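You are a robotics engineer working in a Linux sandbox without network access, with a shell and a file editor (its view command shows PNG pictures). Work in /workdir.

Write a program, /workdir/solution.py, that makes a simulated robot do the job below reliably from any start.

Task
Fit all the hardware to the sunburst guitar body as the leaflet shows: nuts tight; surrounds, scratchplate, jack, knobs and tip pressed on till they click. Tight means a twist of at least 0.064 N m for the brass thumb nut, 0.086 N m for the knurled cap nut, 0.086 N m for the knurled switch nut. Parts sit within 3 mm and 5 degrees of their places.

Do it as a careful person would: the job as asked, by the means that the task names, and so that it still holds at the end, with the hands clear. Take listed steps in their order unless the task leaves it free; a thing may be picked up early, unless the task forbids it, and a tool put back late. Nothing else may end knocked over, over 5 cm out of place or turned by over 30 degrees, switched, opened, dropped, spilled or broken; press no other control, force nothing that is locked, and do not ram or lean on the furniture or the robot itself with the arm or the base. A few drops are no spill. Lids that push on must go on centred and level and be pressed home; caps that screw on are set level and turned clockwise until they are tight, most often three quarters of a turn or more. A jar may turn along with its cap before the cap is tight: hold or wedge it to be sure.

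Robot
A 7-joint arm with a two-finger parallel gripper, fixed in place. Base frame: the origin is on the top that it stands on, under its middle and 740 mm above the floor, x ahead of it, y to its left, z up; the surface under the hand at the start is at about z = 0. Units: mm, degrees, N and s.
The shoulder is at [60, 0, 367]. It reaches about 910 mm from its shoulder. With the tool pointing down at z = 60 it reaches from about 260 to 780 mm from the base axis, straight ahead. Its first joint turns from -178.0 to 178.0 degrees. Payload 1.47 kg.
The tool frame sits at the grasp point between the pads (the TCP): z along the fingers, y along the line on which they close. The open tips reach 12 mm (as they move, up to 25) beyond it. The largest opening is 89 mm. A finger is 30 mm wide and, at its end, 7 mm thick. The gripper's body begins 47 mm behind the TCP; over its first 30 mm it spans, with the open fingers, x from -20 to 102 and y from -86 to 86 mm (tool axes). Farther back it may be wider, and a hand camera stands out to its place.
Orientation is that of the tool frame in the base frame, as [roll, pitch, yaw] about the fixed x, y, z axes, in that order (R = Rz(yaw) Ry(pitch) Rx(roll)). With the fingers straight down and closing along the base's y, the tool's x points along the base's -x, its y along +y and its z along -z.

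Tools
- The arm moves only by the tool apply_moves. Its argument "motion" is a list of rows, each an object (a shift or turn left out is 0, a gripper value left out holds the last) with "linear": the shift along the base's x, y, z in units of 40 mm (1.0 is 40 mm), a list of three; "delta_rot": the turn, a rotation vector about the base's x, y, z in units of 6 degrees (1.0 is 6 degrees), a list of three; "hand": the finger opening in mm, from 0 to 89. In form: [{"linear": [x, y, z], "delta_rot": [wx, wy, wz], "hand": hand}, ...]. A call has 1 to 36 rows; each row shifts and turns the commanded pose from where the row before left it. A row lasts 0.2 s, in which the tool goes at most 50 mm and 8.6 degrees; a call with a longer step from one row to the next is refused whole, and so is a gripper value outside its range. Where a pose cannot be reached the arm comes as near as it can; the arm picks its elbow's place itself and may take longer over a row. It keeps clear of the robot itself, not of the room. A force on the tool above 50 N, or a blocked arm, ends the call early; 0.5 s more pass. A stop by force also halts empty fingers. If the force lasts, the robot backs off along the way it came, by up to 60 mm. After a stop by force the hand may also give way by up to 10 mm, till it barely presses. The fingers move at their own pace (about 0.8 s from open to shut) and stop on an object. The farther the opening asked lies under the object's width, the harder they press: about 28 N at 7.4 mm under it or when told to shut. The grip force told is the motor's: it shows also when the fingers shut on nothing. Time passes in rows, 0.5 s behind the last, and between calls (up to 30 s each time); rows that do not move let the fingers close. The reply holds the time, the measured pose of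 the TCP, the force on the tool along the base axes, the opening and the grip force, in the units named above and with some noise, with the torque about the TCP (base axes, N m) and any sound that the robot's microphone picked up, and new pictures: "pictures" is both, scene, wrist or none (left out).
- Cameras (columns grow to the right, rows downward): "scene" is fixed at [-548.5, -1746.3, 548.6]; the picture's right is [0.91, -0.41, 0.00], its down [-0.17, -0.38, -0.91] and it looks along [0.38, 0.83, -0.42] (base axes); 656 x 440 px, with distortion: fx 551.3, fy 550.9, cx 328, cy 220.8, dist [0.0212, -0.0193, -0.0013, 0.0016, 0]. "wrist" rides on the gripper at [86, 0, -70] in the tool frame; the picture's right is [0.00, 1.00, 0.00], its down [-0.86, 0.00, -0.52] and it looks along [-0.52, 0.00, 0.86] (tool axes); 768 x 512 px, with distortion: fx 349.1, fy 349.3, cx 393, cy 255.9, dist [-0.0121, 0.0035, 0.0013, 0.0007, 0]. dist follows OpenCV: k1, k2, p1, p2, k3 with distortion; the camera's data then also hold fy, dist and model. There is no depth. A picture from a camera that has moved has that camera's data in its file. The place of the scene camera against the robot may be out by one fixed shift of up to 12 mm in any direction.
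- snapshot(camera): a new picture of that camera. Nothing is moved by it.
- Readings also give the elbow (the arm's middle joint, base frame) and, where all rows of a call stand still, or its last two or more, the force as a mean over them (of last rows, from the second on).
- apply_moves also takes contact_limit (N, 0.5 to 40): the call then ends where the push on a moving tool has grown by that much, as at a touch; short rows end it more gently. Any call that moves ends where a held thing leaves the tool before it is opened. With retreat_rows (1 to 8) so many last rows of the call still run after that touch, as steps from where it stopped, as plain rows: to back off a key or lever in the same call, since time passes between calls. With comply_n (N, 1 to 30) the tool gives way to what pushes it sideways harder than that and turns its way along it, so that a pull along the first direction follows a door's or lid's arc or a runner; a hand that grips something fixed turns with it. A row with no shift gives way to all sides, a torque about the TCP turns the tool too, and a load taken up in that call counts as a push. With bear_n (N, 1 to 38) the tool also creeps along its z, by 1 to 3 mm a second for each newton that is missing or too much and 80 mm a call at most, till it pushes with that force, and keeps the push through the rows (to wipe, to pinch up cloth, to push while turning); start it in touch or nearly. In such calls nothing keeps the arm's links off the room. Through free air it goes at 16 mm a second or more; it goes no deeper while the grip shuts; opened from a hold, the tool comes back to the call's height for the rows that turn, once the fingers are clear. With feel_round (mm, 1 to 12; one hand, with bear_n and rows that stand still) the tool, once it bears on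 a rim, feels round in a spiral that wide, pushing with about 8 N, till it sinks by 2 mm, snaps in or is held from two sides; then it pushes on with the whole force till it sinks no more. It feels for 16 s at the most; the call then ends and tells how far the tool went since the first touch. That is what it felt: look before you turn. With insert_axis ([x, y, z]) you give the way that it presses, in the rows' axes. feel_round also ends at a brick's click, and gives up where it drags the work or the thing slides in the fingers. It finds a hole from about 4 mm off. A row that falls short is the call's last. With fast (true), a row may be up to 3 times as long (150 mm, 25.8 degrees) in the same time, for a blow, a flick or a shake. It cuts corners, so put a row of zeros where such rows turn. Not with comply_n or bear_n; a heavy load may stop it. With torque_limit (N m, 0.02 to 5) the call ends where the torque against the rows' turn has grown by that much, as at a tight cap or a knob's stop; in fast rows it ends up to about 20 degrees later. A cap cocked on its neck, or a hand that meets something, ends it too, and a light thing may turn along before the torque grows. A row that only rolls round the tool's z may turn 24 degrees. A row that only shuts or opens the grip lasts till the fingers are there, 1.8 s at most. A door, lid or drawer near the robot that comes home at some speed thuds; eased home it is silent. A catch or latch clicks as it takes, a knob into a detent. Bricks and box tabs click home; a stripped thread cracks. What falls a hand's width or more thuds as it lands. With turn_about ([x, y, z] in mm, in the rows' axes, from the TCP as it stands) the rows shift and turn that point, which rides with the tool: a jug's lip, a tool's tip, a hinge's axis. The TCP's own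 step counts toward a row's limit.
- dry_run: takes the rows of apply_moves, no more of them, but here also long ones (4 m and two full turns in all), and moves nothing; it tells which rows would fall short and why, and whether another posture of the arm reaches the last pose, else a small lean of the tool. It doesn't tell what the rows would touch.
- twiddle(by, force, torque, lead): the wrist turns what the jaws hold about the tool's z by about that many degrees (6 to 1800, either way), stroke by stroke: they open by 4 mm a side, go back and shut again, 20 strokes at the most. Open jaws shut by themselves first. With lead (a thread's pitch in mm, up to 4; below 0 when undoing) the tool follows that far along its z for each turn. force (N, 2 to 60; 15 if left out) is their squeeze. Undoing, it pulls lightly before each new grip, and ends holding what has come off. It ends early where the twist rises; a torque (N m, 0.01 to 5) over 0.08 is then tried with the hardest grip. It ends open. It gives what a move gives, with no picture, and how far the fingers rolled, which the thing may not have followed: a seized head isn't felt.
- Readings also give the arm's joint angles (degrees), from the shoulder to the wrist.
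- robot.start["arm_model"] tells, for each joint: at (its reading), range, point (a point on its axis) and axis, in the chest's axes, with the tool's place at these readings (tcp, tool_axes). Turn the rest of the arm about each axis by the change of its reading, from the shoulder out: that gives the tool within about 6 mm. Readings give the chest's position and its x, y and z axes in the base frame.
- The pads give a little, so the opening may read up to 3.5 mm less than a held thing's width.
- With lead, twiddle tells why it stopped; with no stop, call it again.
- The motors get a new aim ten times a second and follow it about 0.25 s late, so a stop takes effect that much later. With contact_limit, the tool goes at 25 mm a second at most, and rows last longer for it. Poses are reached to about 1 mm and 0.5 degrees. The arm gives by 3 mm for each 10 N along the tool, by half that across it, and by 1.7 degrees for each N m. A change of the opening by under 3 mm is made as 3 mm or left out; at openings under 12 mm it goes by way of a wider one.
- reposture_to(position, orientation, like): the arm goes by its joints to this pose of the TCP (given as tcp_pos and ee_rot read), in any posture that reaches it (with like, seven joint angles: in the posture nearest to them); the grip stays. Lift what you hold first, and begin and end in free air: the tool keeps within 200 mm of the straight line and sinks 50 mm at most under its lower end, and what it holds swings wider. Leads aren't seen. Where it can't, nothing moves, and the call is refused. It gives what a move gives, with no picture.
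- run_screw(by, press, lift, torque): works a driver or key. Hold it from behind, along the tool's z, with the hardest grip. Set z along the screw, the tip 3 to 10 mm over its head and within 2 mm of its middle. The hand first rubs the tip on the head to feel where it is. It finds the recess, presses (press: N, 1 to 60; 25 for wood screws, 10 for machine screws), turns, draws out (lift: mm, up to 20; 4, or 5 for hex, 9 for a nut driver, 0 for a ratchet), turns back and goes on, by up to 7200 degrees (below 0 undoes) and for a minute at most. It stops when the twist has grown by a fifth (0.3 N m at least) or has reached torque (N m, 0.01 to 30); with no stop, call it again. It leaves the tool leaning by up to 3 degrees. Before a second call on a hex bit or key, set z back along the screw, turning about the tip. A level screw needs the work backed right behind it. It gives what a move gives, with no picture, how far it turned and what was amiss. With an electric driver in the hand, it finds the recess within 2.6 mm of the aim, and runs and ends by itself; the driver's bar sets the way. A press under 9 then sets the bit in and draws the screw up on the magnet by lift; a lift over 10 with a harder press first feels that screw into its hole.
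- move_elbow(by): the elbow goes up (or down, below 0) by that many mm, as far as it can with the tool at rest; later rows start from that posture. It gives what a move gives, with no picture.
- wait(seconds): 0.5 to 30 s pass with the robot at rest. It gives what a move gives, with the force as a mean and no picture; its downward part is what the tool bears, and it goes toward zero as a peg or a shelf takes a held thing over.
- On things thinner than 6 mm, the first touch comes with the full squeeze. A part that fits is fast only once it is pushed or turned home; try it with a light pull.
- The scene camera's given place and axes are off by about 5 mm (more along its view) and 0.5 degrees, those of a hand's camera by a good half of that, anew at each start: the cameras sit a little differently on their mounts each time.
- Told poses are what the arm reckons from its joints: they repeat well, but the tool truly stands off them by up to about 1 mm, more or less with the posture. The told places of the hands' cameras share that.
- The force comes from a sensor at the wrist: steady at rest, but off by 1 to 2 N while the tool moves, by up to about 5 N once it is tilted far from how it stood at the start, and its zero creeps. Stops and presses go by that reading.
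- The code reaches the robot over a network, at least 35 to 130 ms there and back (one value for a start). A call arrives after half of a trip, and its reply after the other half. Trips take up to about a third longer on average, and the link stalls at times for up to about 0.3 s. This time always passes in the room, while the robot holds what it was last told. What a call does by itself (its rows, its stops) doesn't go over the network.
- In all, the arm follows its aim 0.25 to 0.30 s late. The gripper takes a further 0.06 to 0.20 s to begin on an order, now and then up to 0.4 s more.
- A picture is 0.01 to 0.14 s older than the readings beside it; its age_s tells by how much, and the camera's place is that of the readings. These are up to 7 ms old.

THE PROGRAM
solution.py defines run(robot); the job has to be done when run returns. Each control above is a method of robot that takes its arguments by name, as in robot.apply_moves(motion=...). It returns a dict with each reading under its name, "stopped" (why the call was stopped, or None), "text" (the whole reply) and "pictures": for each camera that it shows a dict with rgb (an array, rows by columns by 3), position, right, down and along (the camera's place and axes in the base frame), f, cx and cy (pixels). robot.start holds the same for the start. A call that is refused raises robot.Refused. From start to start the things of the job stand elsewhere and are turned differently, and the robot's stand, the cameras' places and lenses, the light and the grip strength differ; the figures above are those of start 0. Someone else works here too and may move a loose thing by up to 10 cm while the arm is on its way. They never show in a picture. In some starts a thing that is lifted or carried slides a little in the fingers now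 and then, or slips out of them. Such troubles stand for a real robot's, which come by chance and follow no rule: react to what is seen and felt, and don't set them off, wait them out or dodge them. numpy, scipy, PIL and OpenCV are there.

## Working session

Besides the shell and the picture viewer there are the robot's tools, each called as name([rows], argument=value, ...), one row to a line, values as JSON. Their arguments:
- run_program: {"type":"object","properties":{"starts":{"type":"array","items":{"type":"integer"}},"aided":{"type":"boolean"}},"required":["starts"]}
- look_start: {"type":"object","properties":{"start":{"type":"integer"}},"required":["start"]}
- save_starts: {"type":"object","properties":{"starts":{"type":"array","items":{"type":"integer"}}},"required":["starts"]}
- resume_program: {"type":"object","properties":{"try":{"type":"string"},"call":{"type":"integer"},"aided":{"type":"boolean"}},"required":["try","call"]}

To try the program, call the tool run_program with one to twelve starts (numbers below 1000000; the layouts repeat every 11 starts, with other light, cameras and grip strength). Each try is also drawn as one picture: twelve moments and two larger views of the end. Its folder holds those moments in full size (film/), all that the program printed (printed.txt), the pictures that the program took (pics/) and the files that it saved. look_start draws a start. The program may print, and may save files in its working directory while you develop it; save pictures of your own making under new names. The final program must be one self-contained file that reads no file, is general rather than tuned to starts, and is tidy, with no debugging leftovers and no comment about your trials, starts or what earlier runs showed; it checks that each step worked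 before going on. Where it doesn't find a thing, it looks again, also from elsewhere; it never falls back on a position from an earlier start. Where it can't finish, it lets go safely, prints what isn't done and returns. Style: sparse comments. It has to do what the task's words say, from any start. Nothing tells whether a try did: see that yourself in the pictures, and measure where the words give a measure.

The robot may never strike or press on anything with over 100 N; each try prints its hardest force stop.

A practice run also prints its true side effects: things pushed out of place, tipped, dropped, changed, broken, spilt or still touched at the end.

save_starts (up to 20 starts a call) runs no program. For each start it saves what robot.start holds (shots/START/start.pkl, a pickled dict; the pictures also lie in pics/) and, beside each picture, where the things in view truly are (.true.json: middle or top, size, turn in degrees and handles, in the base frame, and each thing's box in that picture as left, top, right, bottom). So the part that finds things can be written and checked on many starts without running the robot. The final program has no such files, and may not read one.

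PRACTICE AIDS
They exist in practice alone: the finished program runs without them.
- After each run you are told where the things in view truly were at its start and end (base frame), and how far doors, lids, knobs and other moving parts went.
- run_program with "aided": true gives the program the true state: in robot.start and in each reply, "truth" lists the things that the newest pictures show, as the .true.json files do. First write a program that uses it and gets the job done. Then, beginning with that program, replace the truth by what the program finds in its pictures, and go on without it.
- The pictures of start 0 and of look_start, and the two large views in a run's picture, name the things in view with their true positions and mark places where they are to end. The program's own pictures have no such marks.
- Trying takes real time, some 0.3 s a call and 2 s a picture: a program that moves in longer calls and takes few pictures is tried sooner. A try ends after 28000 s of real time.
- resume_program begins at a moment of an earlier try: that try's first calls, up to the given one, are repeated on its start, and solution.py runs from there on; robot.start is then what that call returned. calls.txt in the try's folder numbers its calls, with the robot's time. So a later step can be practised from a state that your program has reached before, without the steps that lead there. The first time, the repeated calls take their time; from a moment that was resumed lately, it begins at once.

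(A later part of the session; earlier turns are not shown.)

View /workdir/pics/t.jpg

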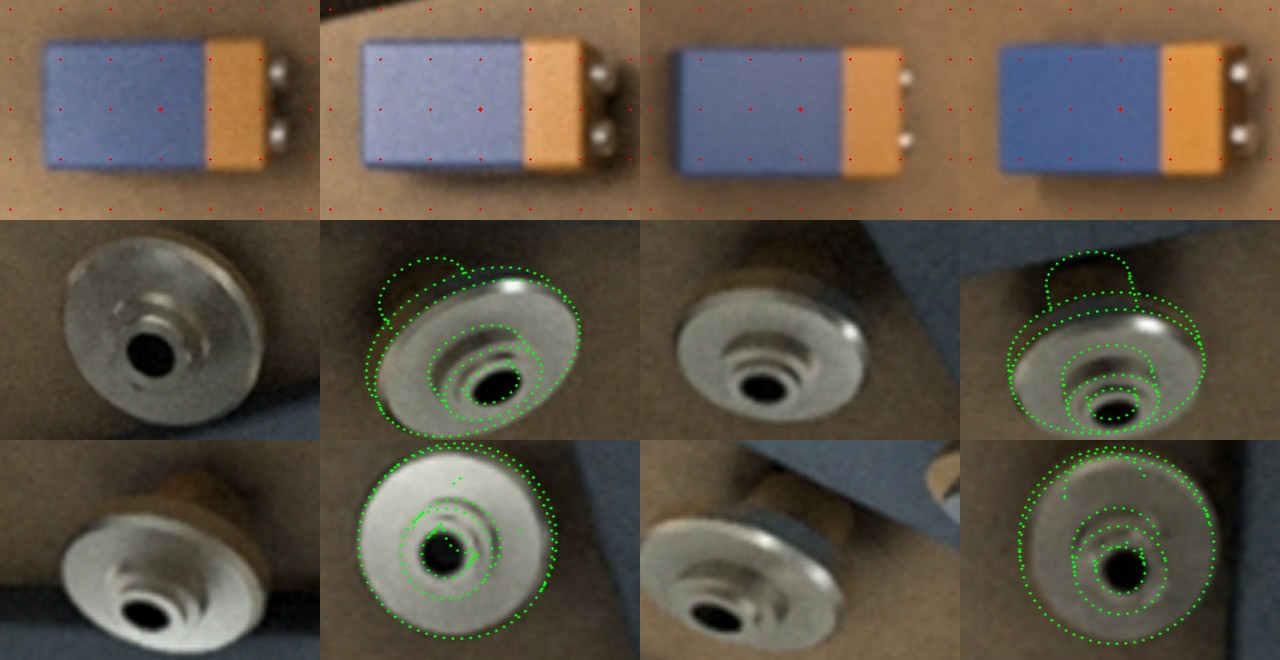

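View /workdir/pics/t2.jpg

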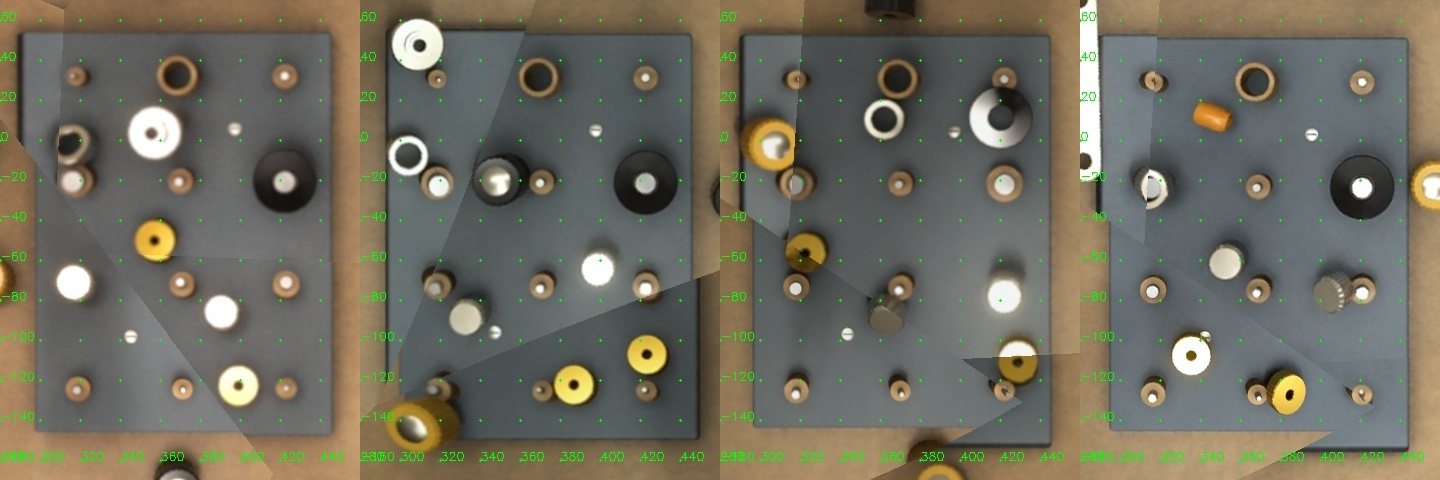

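```bash
cd /workdir; ls; ls src dev runs | head -120; wc -l src/*.py dev/*.py
```

```text
dev
pics
runs
shots
solution.py
src
start0
dev:
_all.py
ba.py
base.py
build.py
cal0.pkl
cal1.pkl
cal10.pkl
cal3.pkl
cal5.pkl
cal6.pkl
cal8.pkl
cal9.pkl
cam.py
common.py
g2.pkl
guitar_fit.py
hooks.py
lib.py
mktruth.py
reach.pkl
truth.pkl
truths.py
v1.py
v2.py
v3.py
v4.py
v5.py
v6.py
v7.py
x1.py
x2.py
x3.py
x4.py
x5.py
x6.py
x7.py
x8.py
x9.py

runs:
002_start1
003_start1
004_start0
005_start0
005_start1
005_start10
005_start2
005_start3
005_start4
005_start5
005_start6
005_start7
005_start8
005_start9
006_start1
007_start2
008_start10
009_start3
010_start3
011_start2
012_start2
013_start2
014_start2
015_start2
016_start2
017_start3
018_start3
019_start3
020_start0
020_start1
020_start10
020_start2
020_start3
020_start4
020_start5
020_start6
020_start7
020_start8
020_start9

src:
a_geom.py
b_vision.py
c_models.py
d_find.py
e_arm.py
f_bench.py
   203 src/a_geom.py
   137 src/b_vision.py
    51 src/c_models.py
    69 src/d_find.py
   146 src/e_arm.py
   149 src/f_bench.py
   755 dev/_all.py
    39 dev/ba.py
    85 dev/base.py
     8 dev/build.py
    30 dev/cam.py
    64 dev/common.py
    48 dev/guitar_fit.py
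    26 dev/hooks.py
    78 dev/lib.py
    20 dev/mktruth.py
     7 dev/truths.py
     8 dev/v1.py
    13 dev/v2.py
    10 dev/v3.py
    24 dev/v4.py
    16 dev/v5.py
    10 dev/v6.py
    20 dev/v7.py
    16 dev/x1.py
    12 dev/x2.py
    23 dev/x3.py
    16 dev/x4.py
     7 dev/x5.py
    39 dev/x6.py
    21 dev/x7.py
    11 dev/x8.py
    23 dev/x9.py
  2184 total
```

```bash
cd /workdir; cat src/a_geom.py src/b_vision.py
```

```text
"""Fits the hardware to the sunburst guitar body, in the leaflet's order."""
import itertools
import math

import cv2
import numpy as np
from scipy import ndimage
from scipy.optimize import least_squares
from scipy.spatial.transform import Rotation

X, Y, Z = np.eye(3)


class GiveUp(Exception):
    pass


# ---------------------------------------------------------------- geometry

def vec(*values):
    return np.array(values, float)


def unit(v):
    return v / np.maximum(np.linalg.norm(v, axis=-1, keepdims=True), 1e-9)


def norm(v):
    return float(np.linalg.norm(v))


def turn(axis, degrees):
    return cv2.Rodrigues(unit(np.asarray(axis, float)) * math.radians(degrees))[0]


def rotvec(R):
    return Rotation.from_matrix(R).as_rotvec(degrees=True)


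def from_rotvec(degrees):
    return cv2.Rodrigues(np.radians(np.asarray(degrees, float)))[0]


def wrap(degrees, period=360):
    return (degrees + period / 2) % period - period / 2


def heading(v):
    return math.degrees(math.atan2(v[1], v[0]))


def angle(a, b):
    return math.degrees(math.atan2(norm(np.cross(a, b)), np.dot(a, b)))


def swing(a, b):
    """The least rotation that takes direction a to direction b."""
    axis = np.cross(a, b)
    if norm(axis) < 1e-9:
        axis = np.cross(a, X if abs(a[0]) < 0.9 else Y)
    return turn(axis, angle(a, b))


class Pose:
    def __init__(self, p=(0, 0, 0), R=np.eye(3)):
        self.p, self.R = np.array(p, float), np.array(R, float)

    def __matmul__(self, other):
        return Pose(self(other.p), self.R @ other.R)

    def __call__(self, points):
        return np.asarray(points, float) @ self.R.T + self.p

    def inv(self):
        return Pose(-self.p @ self.R, self.R.T)

    def local(self, points):
        return (np.asarray(points, float) - self.p) @ self.R

    def shifted(self, d):
        return Pose(self.p + d, self.R)

    def nudged(self, step):
        return Pose(self.p + step[:3], from_rotvec(step[3:]) @ self.R)

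    @property
    def axis(self):
        return self.R[:, 2]

    @property
    def yaw(self):
        return heading(self.R[:, 0])

    @property
    def tilt(self):
        return angle(self.axis, Z)


def flat(x, y, z, yaw=0.):
    return Pose((x, y, z), turn(Z, yaw))


# ---------------------------------------------------------------- solid models

def circle(r, x=0., y=0.):
    a = np.linspace(0, 2 * math.pi, 48, endpoint=False)
    return np.c_[x + r * np.cos(a), y + r * np.sin(a)]


def box(dx, dy, x=0., y=0., r=0.):
    corners = np.array([[1, 1], [-1, 1], [-1, -1], [1, -1]]) * [dx / 2 - r, dy / 2 - r] + [x, y]
    if not r:
        return corners
    a = np.radians(np.arange(4)[:, None] * 90 + np.linspace(0, 90, 7))
    return (corners[:, None] + r * np.stack([np.cos(a), np.sin(a)], -1)).reshape(-1, 2)


def resample(outline, spacing):
    """Evenly spread points and tangents along a closed outline."""
    side = np.roll(outline, -1, 0) - outline
    length = np.linalg.norm(side, axis=1)
    ends = np.cumsum(length)
    count = max(8, round(ends[-1] / spacing))
    s = (np.arange(count) + 0.5) * ends[-1] / count
    i = np.searchsorted(ends, s)
    return outline[i] + side[i] * (1 - (ends[i] - s) / length[i])[:, None], unit(side[i])


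def inside(outline, spacing, inset=0.):
    """A grid of points within an outline."""
    low, high = outline.min(0), outline.max(0)
    grid = np.stack(np.meshgrid(*[np.arange(a + spacing / 2, b, spacing) for a, b in zip(low, high)]), -1).reshape(-1, 2)
    contour = outline.astype(np.float32)
    return grid[np.array([cv2.pointPolygonTest(contour, tuple(p), True) > inset for p in grid], bool)]


def level(points, z):
    return np.c_[points, np.full(len(points), float(z))]


def prism(z0, z1, outline, spacing):
    """Points on the top and the walls of a prism."""
    rim = resample(outline, spacing)[0]
    walls = [level(rim, z) for z in np.linspace(z0, z1, 2 + int((z1 - z0) / spacing / 2))]
    return np.vstack(walls + [level(inside(outline, 2 * spacing), z1)])


class Shape:
    """A stack of prisms (z0, z1, outline), less its hollows, with lines drawn on it (z, outline)."""
    CELL = 0.5
    MARCH = vec(1.2, 2, 3, 4, 5.5, 7, 9, 12, 15, 19, 24, 30)

    def __init__(self, solids, hollows=(), lines=(), spacing=2.):
        self.solids, self.spacing = solids, spacing
        prisms = list(solids) + list(hollows)
        rims = [(z, o) for z0, z1, o in prisms for z in (z0, z1)] + list(lines)
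        points, tangents = [], []
        for z, outline in rims:
            p, t = resample(outline, spacing)
            points.append(np.c_[p, np.full(len(p), z)])
            tangents.append(np.c_[t, np.zeros(len(t))])
        self.points, self.tangents = np.vstack(points), np.vstack(tangents)
        self.low, self.high = self.points.min(0), self.points.max(0)
        self.centre = (self.low + self.high) / 2
        self.radius = float(np.linalg.norm(self.points - self.centre, axis=1).max())
        self.walls = []
        for z0, z1, outline in prisms:
            side = unit(np.roll(outline, -1, 0) - outline)
            sharp = (side * np.roll(side, 1, 0)).sum(1) < 0.7
            count = round((z1 - z0) / spacing)
            if count:
                heights = z0 + (np.arange(count) + 0.5) * (z1 - z0) / count
                self.walls.append((outline, side[:, ::-1] * [1, -1], sharp, heights))
        self.origin = self.low - 2 * self.CELL
        size = np.ceil((self.high - self.origin) / self.CELL).astype(int) + 3
        self.cells = np.zeros(size[[2, 1, 0]], bool)
        for value, group, margin in ((True, solids, 0.3), (False, hollows, -0.3)):
            for z0, z1, outline in group:
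                mask = np.zeros(size[[1, 0]], np.uint8)
                cv2.fillPoly(mask, [np.round((outline - self.origin[:2]) / self.CELL * 16).astype(np.int32)], 1, shift=4)
                z = self.origin[2] + np.arange(size[2]) * self.CELL
                layers = (z > z0 - 0.3) & (z < z1 + 0.3) if not value else (z >= z0 - 0.25) & (z <= z1 + 0.25)
                self.cells[np.ix_(layers)] = np.where(mask > 0, value, self.cells[layers])
        self.core = ndimage.binary_erosion(self.cells)
        self.skin = np.vstack([prism(z0, z1, outline, 2.) for z0, z1, outline in solids] or [self.points])

    def holds(self, points):
        i = np.clip(np.round((points - self.origin) / self.CELL).astype(int), 0, vec(*self.core.shape[::-1]).astype(int) - 1)
        return self.core[i[..., 2], i[..., 1], i[..., 0]]

    def edges(self, eye):
        """Points and tangents of the edges seen from eye, all in the shape's own frame."""
        points, tangents = [self.points], [self.tangents]
        for outline, normals, sharp, heights in self.walls:
            front = ((eye[:2] - outline) * normals).sum(1) > 0
            for corner in outline[sharp | (front != np.roll(front, 1))]:
                points.append(np.c_[np.tile(corner, (len(heights), 1)), heights])
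                tangents.append(np.tile(Z, (len(heights), 1)))
        points, tangents = np.vstack(points), np.vstack(tangents)
        way = unit(eye - points)
        seen = ~self.holds(points[:, None] + way[:, None] * self.MARCH[:, None]).any(1)
        seen &= np.abs((way * tangents).sum(1)) < 0.97
        return points[seen], tangents[seen]


# ---------------------------------------------------------------- pictures

def reach(width):
    """How far the fingertips stand beyond the TCP at this opening."""
    return math.sqrt(55 ** 2 - (width / 2 - 8.9) ** 2) - 30


def finger_blocks(width):
    """Corner points of the pad, knuckle and link of either finger, in the tool frame."""
    tip, y = reach(width), width / 2
    pad = list(itertools.product((-15.5, 15.5), (y - 0.3, y + 7.3), (tip + 0.3, tip - 50)))
    knuckle = list(itertools.product((-15.5, 15.5), (y, y + 13), (tip - 18, tip - 60)))
    link = list(itertools.product((-19, 19), (y + 3, y + 21), (tip - 42, tip - 60)))
    link += list(itertools.product((-19, 19), (15, y + 48), (-62, -70)))
    return [vec(*block) * [1, side, 1] for block in (pad, knuckle, link) for side in (1, -1)]


class View:
    """One picture of the wrist camera. The mount is its correction: three shifts and three turns."""
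    NOMINAL = Pose((86, 0, -70), vec((0, -0.8557, -0.5175), (1, 0, 0), (0, -0.5175, 0.8557)))

    def __init__(self, picture, width, mount):
        self.rgb, self.width = picture['rgb'], width
        self.size = vec(*self.rgb.shape[1::-1])
        self.focal = vec(picture['f'], picture.get('fy', picture['f']))
        self.middle = vec(picture['cx'], picture['cy'])
        self.lens = np.array(picture.get('dist', np.zeros(5)), float)
        u, _, v = np.linalg.svd(vec(picture['right'], picture['down'], picture['along']).T)
        self.told = Pose(picture['position'], u @ v)
        self.tool = self.told @ self.NOMINAL.inv()
        self.image = cv2.GaussianBlur(np.sqrt(self.rgb.astype(np.float32) + 8) * 16, (0, 0), 0.8)
        self.calibrate(mount)

    def calibrate(self, mount, mask=True):
        self.pose = self.told @ Pose(mount[:3], from_rotvec(mount[3:]))
        if mask:
            hidden = np.zeros(self.rgb.shape[:2], np.uint8)
            for block in finger_blocks(self.width):
                cv2.fillConvexPoly(hidden, cv2.convexHull(self.project(self.tool(block)).astype(np.int32)), 1)
            hidden[-14:] = hidden[:2] = hidden[:, :2] = hidden[:, -2:] = 1
            self.margin = cv2.distanceTransform(1 - hidden, cv2.DIST_L2, 3)

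    def project(self, points):
        q = self.pose.local(points)
        depth = np.maximum(q[..., 2], 1.)
        x, y = q[..., 0] / depth, q[..., 1] / depth
        k1, k2, p1, p2, k3 = self.lens
        r2 = np.minimum(x * x + y * y, 4)
        gain = 1 + r2 * (k1 + r2 * (k2 + r2 * k3))
        return np.stack([x * gain + 2 * p1 * x * y + p2 * (r2 + 2 * x * x),
                         y * gain + p1 * (r2 + 2 * y * y) + 2 * p2 * x * y], -1) * self.focal + self.middle

    def clearance(self, pixels):
        """Distance in pixels from the fingers and from the picture's border."""
        i = np.clip(pixels + 0.5, 0, self.size - 1).astype(int)
        return self.margin[i[..., 1], i[..., 0]]

    def scale(self, point):
        """Pixels per millimetre at that point."""
        return self.focal[0] / max(self.pose.local(point)[2], 1.)

    def sample(self, pixels, image=None):
        pixels = pixels.astype(np.float32)
        return cv2.remap(self.image if image is None else image, pixels[..., 0], pixels[..., 1],
                         cv2.INTER_LINEAR, borderMode=cv2.BORDER_REPLICATE)

    def outline(self, shape, pose, others=()):
        """The shape's visible edge points in space and in the picture, with their normals there."""
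        points, tangents = shape.edges(pose.local(self.pose.p))
        points, tangents = pose(points), tangents @ pose.R.T
        pixels = self.project(points)
        seen = self.clearance(pixels) > 2
        way = unit(self.pose.p - points)
        for other, at in others:
            offset = at(other.centre) - points
            along = (offset * way).sum(1)
            near = seen & (np.linalg.norm(offset - along[:, None] * way, axis=1) < other.radius)
            if near.any():
                steps = np.maximum(along[near, None] + np.linspace(-1, 1, 40) * other.radius, 1.)
                seen[near] = ~other.holds(at.local(points[near, None] + way[near, None] * steps[..., None])).any(1)
        points, tangents, pixels = points[seen], tangents[seen], pixels[seen]
        run = (self.project(points + 0.1 * tangents) - pixels) * 10
        weights = np.minimum(np.linalg.norm(run, axis=1) / self.scale(pose.p), 1)
        return points, pixels, unit(run)[:, ::-1] * [1, -1], weights

    def match(self, pixels, normals, span):
        """For each point, the offset along its normal to the likeliest edge, and that edge's worth (0 to 1)."""
        steps = np.arange(-math.ceil(span) - 2, math.ceil(span) + 2.1, 0.5)
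        line = pixels[:, None] + normals[:, None] * steps[:, None]
        side = normals[:, None, ::-1] * [1, -1]
        left, mid, right = self.sample(line - side), self.sample(line), self.sample(line + side)
        profile = (left + mid + right) / 3
        across = np.linalg.norm(profile[:, 3:] - profile[:, :-3], axis=2) / 1.5
        along = np.linalg.norm(right - left, axis=2) / 2
        along = (along[:, 1:-2] + along[:, 2:-1]) / 2
        steps = steps[1:-2] + 0.25
        before, here, after = across[:, :-2], across[:, 1:-1], across[:, 2:]
        worth = here ** 2 / (here ** 2 + 3 * along[:, 1:-1] ** 2 + 4 ** 2)
        worth *= (here >= before) & (here > after) & (self.clearance(line[:, 2:-3]) > 1)
        offsets = steps[1:-1] + 0.25 * (after - before) / np.maximum(2 * here - before - after, 1e-3)
        offsets = np.where(worth > 0, offsets, 0)
        best = np.argmax(worth * (1 + here / 40) ** 0.5 * np.exp(-0.5 * (offsets / (0.6 * span)) ** 2), 1)
        rows = np.arange(len(best))
        return offsets[rows, best], worth[rows, best]


def fit(shape, pose, views, spans=(6, 4, 3, 2, 2), free=np.eye(6), others=(), stiffness=(0.05,) * 6):
    """Moves a shape till its edges lie on those in the pictures; returns the pose and the share of edges found."""
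    start, score = pose, 0.
    for span in spans:
        rows, errors, weights, total = [], [], [], 1e-6
        for view in views:
            points, pixels, normals, weight = view.outline(shape, pose, others)
            if len(points) < 4:
                continue
            offsets, worth = view.match(pixels, normals, span)
            q = view.pose.local(points)
            slope = np.c_[normals, -(normals * q[:, :2]).sum(1) / q[:, 2]] * view.focal[0] / q[:, 2:]
            slope = slope @ view.pose.R.T
            rows.append(np.c_[slope, np.radians(np.cross(points - pose.p, slope))])
            errors.append(offsets)
            weights.append(weight * worth)
            total += weight.sum()
        if not rows:
            return pose, 0.
        rows, errors, weights = np.vstack(rows) @ free.T, np.concatenate(errors), np.concatenate(weights)
        gone = free @ np.r_[pose.p - start.p, rotvec(pose.R @ start.R.T)]
        spring = np.abs(free) @ np.asarray(stiffness, float)
        step = np.zeros(len(free))
        for _ in range(4):
            w = weights / (1 + ((errors - rows @ step) / (0.3 * span)) ** 2)
            step = np.linalg.solve(rows.T @ (rows * w[:, None]) + np.diag(spring + 0.3), rows.T @ (w * errors) - spring * gone)
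        score = float((weights * np.exp(-0.5 * ((errors - rows @ step) / 0.8) ** 2)).sum() / total)
        pose = pose.nudged(step @ free)
    return pose, score
```

```bash
cd /workdir; cat src/c_models.py src/d_find.py
```

```text
# ---------------------------------------------------------------- the guitar body
# Its frame: the origin lies on the top face amid the bridge pickup's cavity, x points to the neck.

TOP = 45.
BODY = vec((-191, 0), (-178, 70), (-157, 107), (-130, 130), (-97, 144), (-56, 145), (-23, 134), (11, 114), (38, 100),
           (61, 96), (95, 104), (128, 113), (155, 115), (186, 110), (204, 99), (208, 83), (202, 70), (179, 50),
           (173, 36), (179, 26), (179, -27), (159, -31), (145, -44), (155, -56), (176, -68), (179, -78), (169, -95),
           (145, -107), (125, -109), (91, -102), (54, -94), (28, -100), (-6, -120), (-43, -139), (-80, -145),
           (-117, -137), (-151, -115), (-174, -81), (-188, -41))[::-1]
PICKUPS, BATTERY, JACK, SWITCH = ((0, 0), (90, 0)), (78, -69), (-158, -52), (148, 78)
POSTS, STUDS = ((-44, 37), (-44, -37)), ((-90, 41), (-90, -41))
VOLUMES, TONES = ((-88, -80), (-38, -88)), ((-122, -112), (-68, -122))
PLATE_HOLES = ((34, -60), (128, -58), (118, -90))
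CAVITIES = [box(39.1, 71.1, *xy) for xy in PICKUPS] + [box(50.1, 28.3, *BATTERY)]
HOLES = [circle(6.45, *JACK)] + [circle(2.35, *xy) for xy in PLATE_HOLES]
OPENINGS = Shape([], lines=[(0, outline) for outline in CAVITIES + HOLES])
POST = Shape([(0, 3, circle(5.5)), (3, 22.5, circle(2)), (22.5, 24, circle(1.3))], spacing=1)
STUD = Shape([(0, 3, circle(7)), (3, 21, circle(4)), (21, 24, circle(3))], spacing=1)
SHAFT = Shape([(3, 13.5, circle(3)), (13.5, 15.4, circle(2.2))], spacing=1)
TOGGLE = Shape([(0, 9, circle(6)), (9, 11, circle(5)), (11, 24, circle(1.7))], spacing=1)


# ---------------------------------------------------------------- the hardware
# Each part's frame has its origin amid the underside and z up, as the part sits on the guitar.

def dots(z, r, places):
    return [(z, circle(r, *xy)) for xy in places]


POLES = list(itertools.product((-9.5, 9.5), np.arange(-2.5, 3) * 10.1))
PLATE_CENTRE = vec(80, -74)
PLATE_PEGS = vec(*PLATE_HOLES) - PLATE_CENTRE
PLATE_OUTLINE = vec((-55.6, 23.4), (-54.2, 4.5), (-52.3, 1.4), (-30, -13.7), (25, -23), (46.5, -24.8), (49.7, -23.5),
                    (51.8, -20.4), (58, 3.7), (56.4, 22.7), (54, 25), (-54, 25))
THUMB_NUT = Shape([(0, 5.4, circle(9.8)), (5.4, 6, circle(9.3))], [(0, 6, circle(2.4))], spacing=1.2)
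CAP_NUT = Shape([(0, 10, circle(8.9)), (10, 12, circle(7.2))], [(0, 9, circle(4.4))], spacing=1.2)
SWITCH_NUT = Shape([(0, 8, circle(9.6))], [(0, 8, circle(6.4))], spacing=1.2)
WASHER = Shape([(0, 2.4, circle(15.8))], [(0, 2.4, circle(6.6))], spacing=1.5)
KNOB = Shape([(0, 14.5, circle(12.3))], [(0, 11, circle(3.4))], dots(15, 7.3, [(0, 0)]), spacing=1.5)
TIP = Shape([(0, 13.5, circle(6)), (13.5, 17, circle(3.8))], [(0, 11, circle(2))], spacing=1)
JACK_CUP = Shape([(0, 14, circle(6)), (14, 17, circle(13)), (17, 22, circle(6))], [(10, 22, circle(3.2))], spacing=1.2)
BRIDGE = Shape([(0, 11, box(13, 90, r=5))], [(0, 11, circle(2.3, 0, y)) for y in (-37, 37)], [(11, box(8, 63))])
TAILPIECE = Shape([(0, 13, box(18, 102, r=7))], [(0, 13, circle(4.3, 0, y)) for y in (-41, 41)])
NICKEL_PICKUP = Shape([(0, 25, box(37.4, 69.4))], lines=dots(25.2, 2.5, POLES))
BLACK_PICKUP = Shape([(0, 3, box(38, 70))] + [(3, 25, box(18.6, 70, x, r=9.2)) for x in (-9.5, 9.5)],
                     lines=dots(25.2, 2.7, POLES))
SURROUND = Shape([(0, 8, box(46, 90, r=3))], [(0, 8, box(39, 71))], dots(8, 2, [(0, -40.5), (0, 40.5)]))
BATTERY_BLOCK = Shape([(0, 17, box(48, 26, r=2))])
SCRATCHPLATE = Shape([(0, 10, circle(2, *xy)) for xy in PLATE_PEGS] + [(10, 12.5, PLATE_OUTLINE)], lines=dots(12.7, 2.5, PLATE_PEGS))


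# ---------------------------------------------------------------- finding the guitar, calibrating the camera

def plane(frame, x_range, y_range, z, cell):
    x, y = np.meshgrid(np.arange(*x_range, cell), np.arange(*y_range, cell))
    return frame(np.stack([x, y, np.full(x.shape, float(z))], -1))


def find_body(views):
    """Looks for a bright sheet with dark cavities on a dark mat; the guess whose edges fit best wins."""
    cell, half = 4., 280
    grid = plane(Pose(), (-600, 900), (-800, 900), TOP, cell)
    red, seen = np.zeros((2,) + grid.shape[:2], np.float32)
    for view in views:
        pixels = view.project(grid)
        clear = view.clearance(pixels) > 1
        red += np.log(np.minimum(view.sample(pixels, view.rgb)[..., 0], 170) + 20.) * clear
        seen += clear
    red = np.where(seen > 0, red / np.maximum(seen, 1), red.sum() / seen.sum()).astype(np.float32)
    regions = ((2, [box(400, 280, 8, -4)]), (0, [BODY]), (1, [BODY * 0.8]), (3, CAVITIES))
    guesses = []
    for yaw in range(0, 360, 3):
        labels = np.zeros((int(2 * half / cell) + 1,) * 2, np.uint8)
        for label, outlines in regions:
            for outline in outlines:
                corners = (outline @ turn(Z, yaw)[:2, :2].T + half) / cell
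                cv2.fillPoly(labels, [np.round(corners * 16).astype(np.int32)], label, shift=4)
        template = sum(weight * (labels == n) / (labels == n).sum() for n, weight in ((1, 1), (2, -0.4), (3, -0.6)))
        _, score, _, (i, j) = cv2.minMaxLoc(cv2.filter2D(red, -1, template.astype(np.float32)))
        guesses.append((score, yaw, grid[j, i]))
    peaks = [guess for i, guess in enumerate(guesses) if guess[0] >= max(guesses[i - 1][0], guesses[(i + 1) % 120][0])]
    fits = []
    for _, yaw, point in sorted(peaks, key=lambda guess: -guess[0])[:5]:
        each = [fit(OPENINGS, flat(*point, yaw), [view], (10, 7, 4, 3, 2), np.eye(6)[[0, 1, 5]]) for view in views
                if view.clearance(view.project(point)) > 25]
        fits += each
    body, score = max(fits, key=lambda found: found[1], default=(None, 0))
    return body if score > 0.5 else None


def calibrate(views, body, mount):
    """Solves for the camera's mount and the body's pose together, from views of the body's openings."""
    state = np.r_[mount, body.p[:2], body.yaw]

    def placed(state):
        return flat(state[6], state[7], TOP, state[8])

    def errors(state, found):
        rows = [state[:3] / 3, state[3:6] * 2]
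        for view, points, targets, normals, weights in found:
            view.calibrate(state[:6], mask=False)
            rows.append(((view.project(placed(state)(points)) - targets) * normals).sum(1) * weights)
        return np.concatenate(rows)

    for span in (12, 8, 5, 3, 2):
        found = []
        for view in views:
            view.calibrate(state[:6], mask=False)
            points, pixels, normals, weights = view.outline(OPENINGS, placed(state))
            if len(points) > 8:
                offsets, worth = view.match(pixels, normals, span)
                found.append((view, placed(state).local(points), pixels + normals * offsets[:, None], normals,
                              np.sqrt(weights * worth)))
        state = least_squares(errors, state, args=(found,), loss='cauchy', f_scale=span / 4, max_nfev=10).x
    miss = float(np.median(np.abs(errors(state, found))))
    for view in views:
        view.calibrate(state[:6])
    return state[:6], placed(state), miss
```

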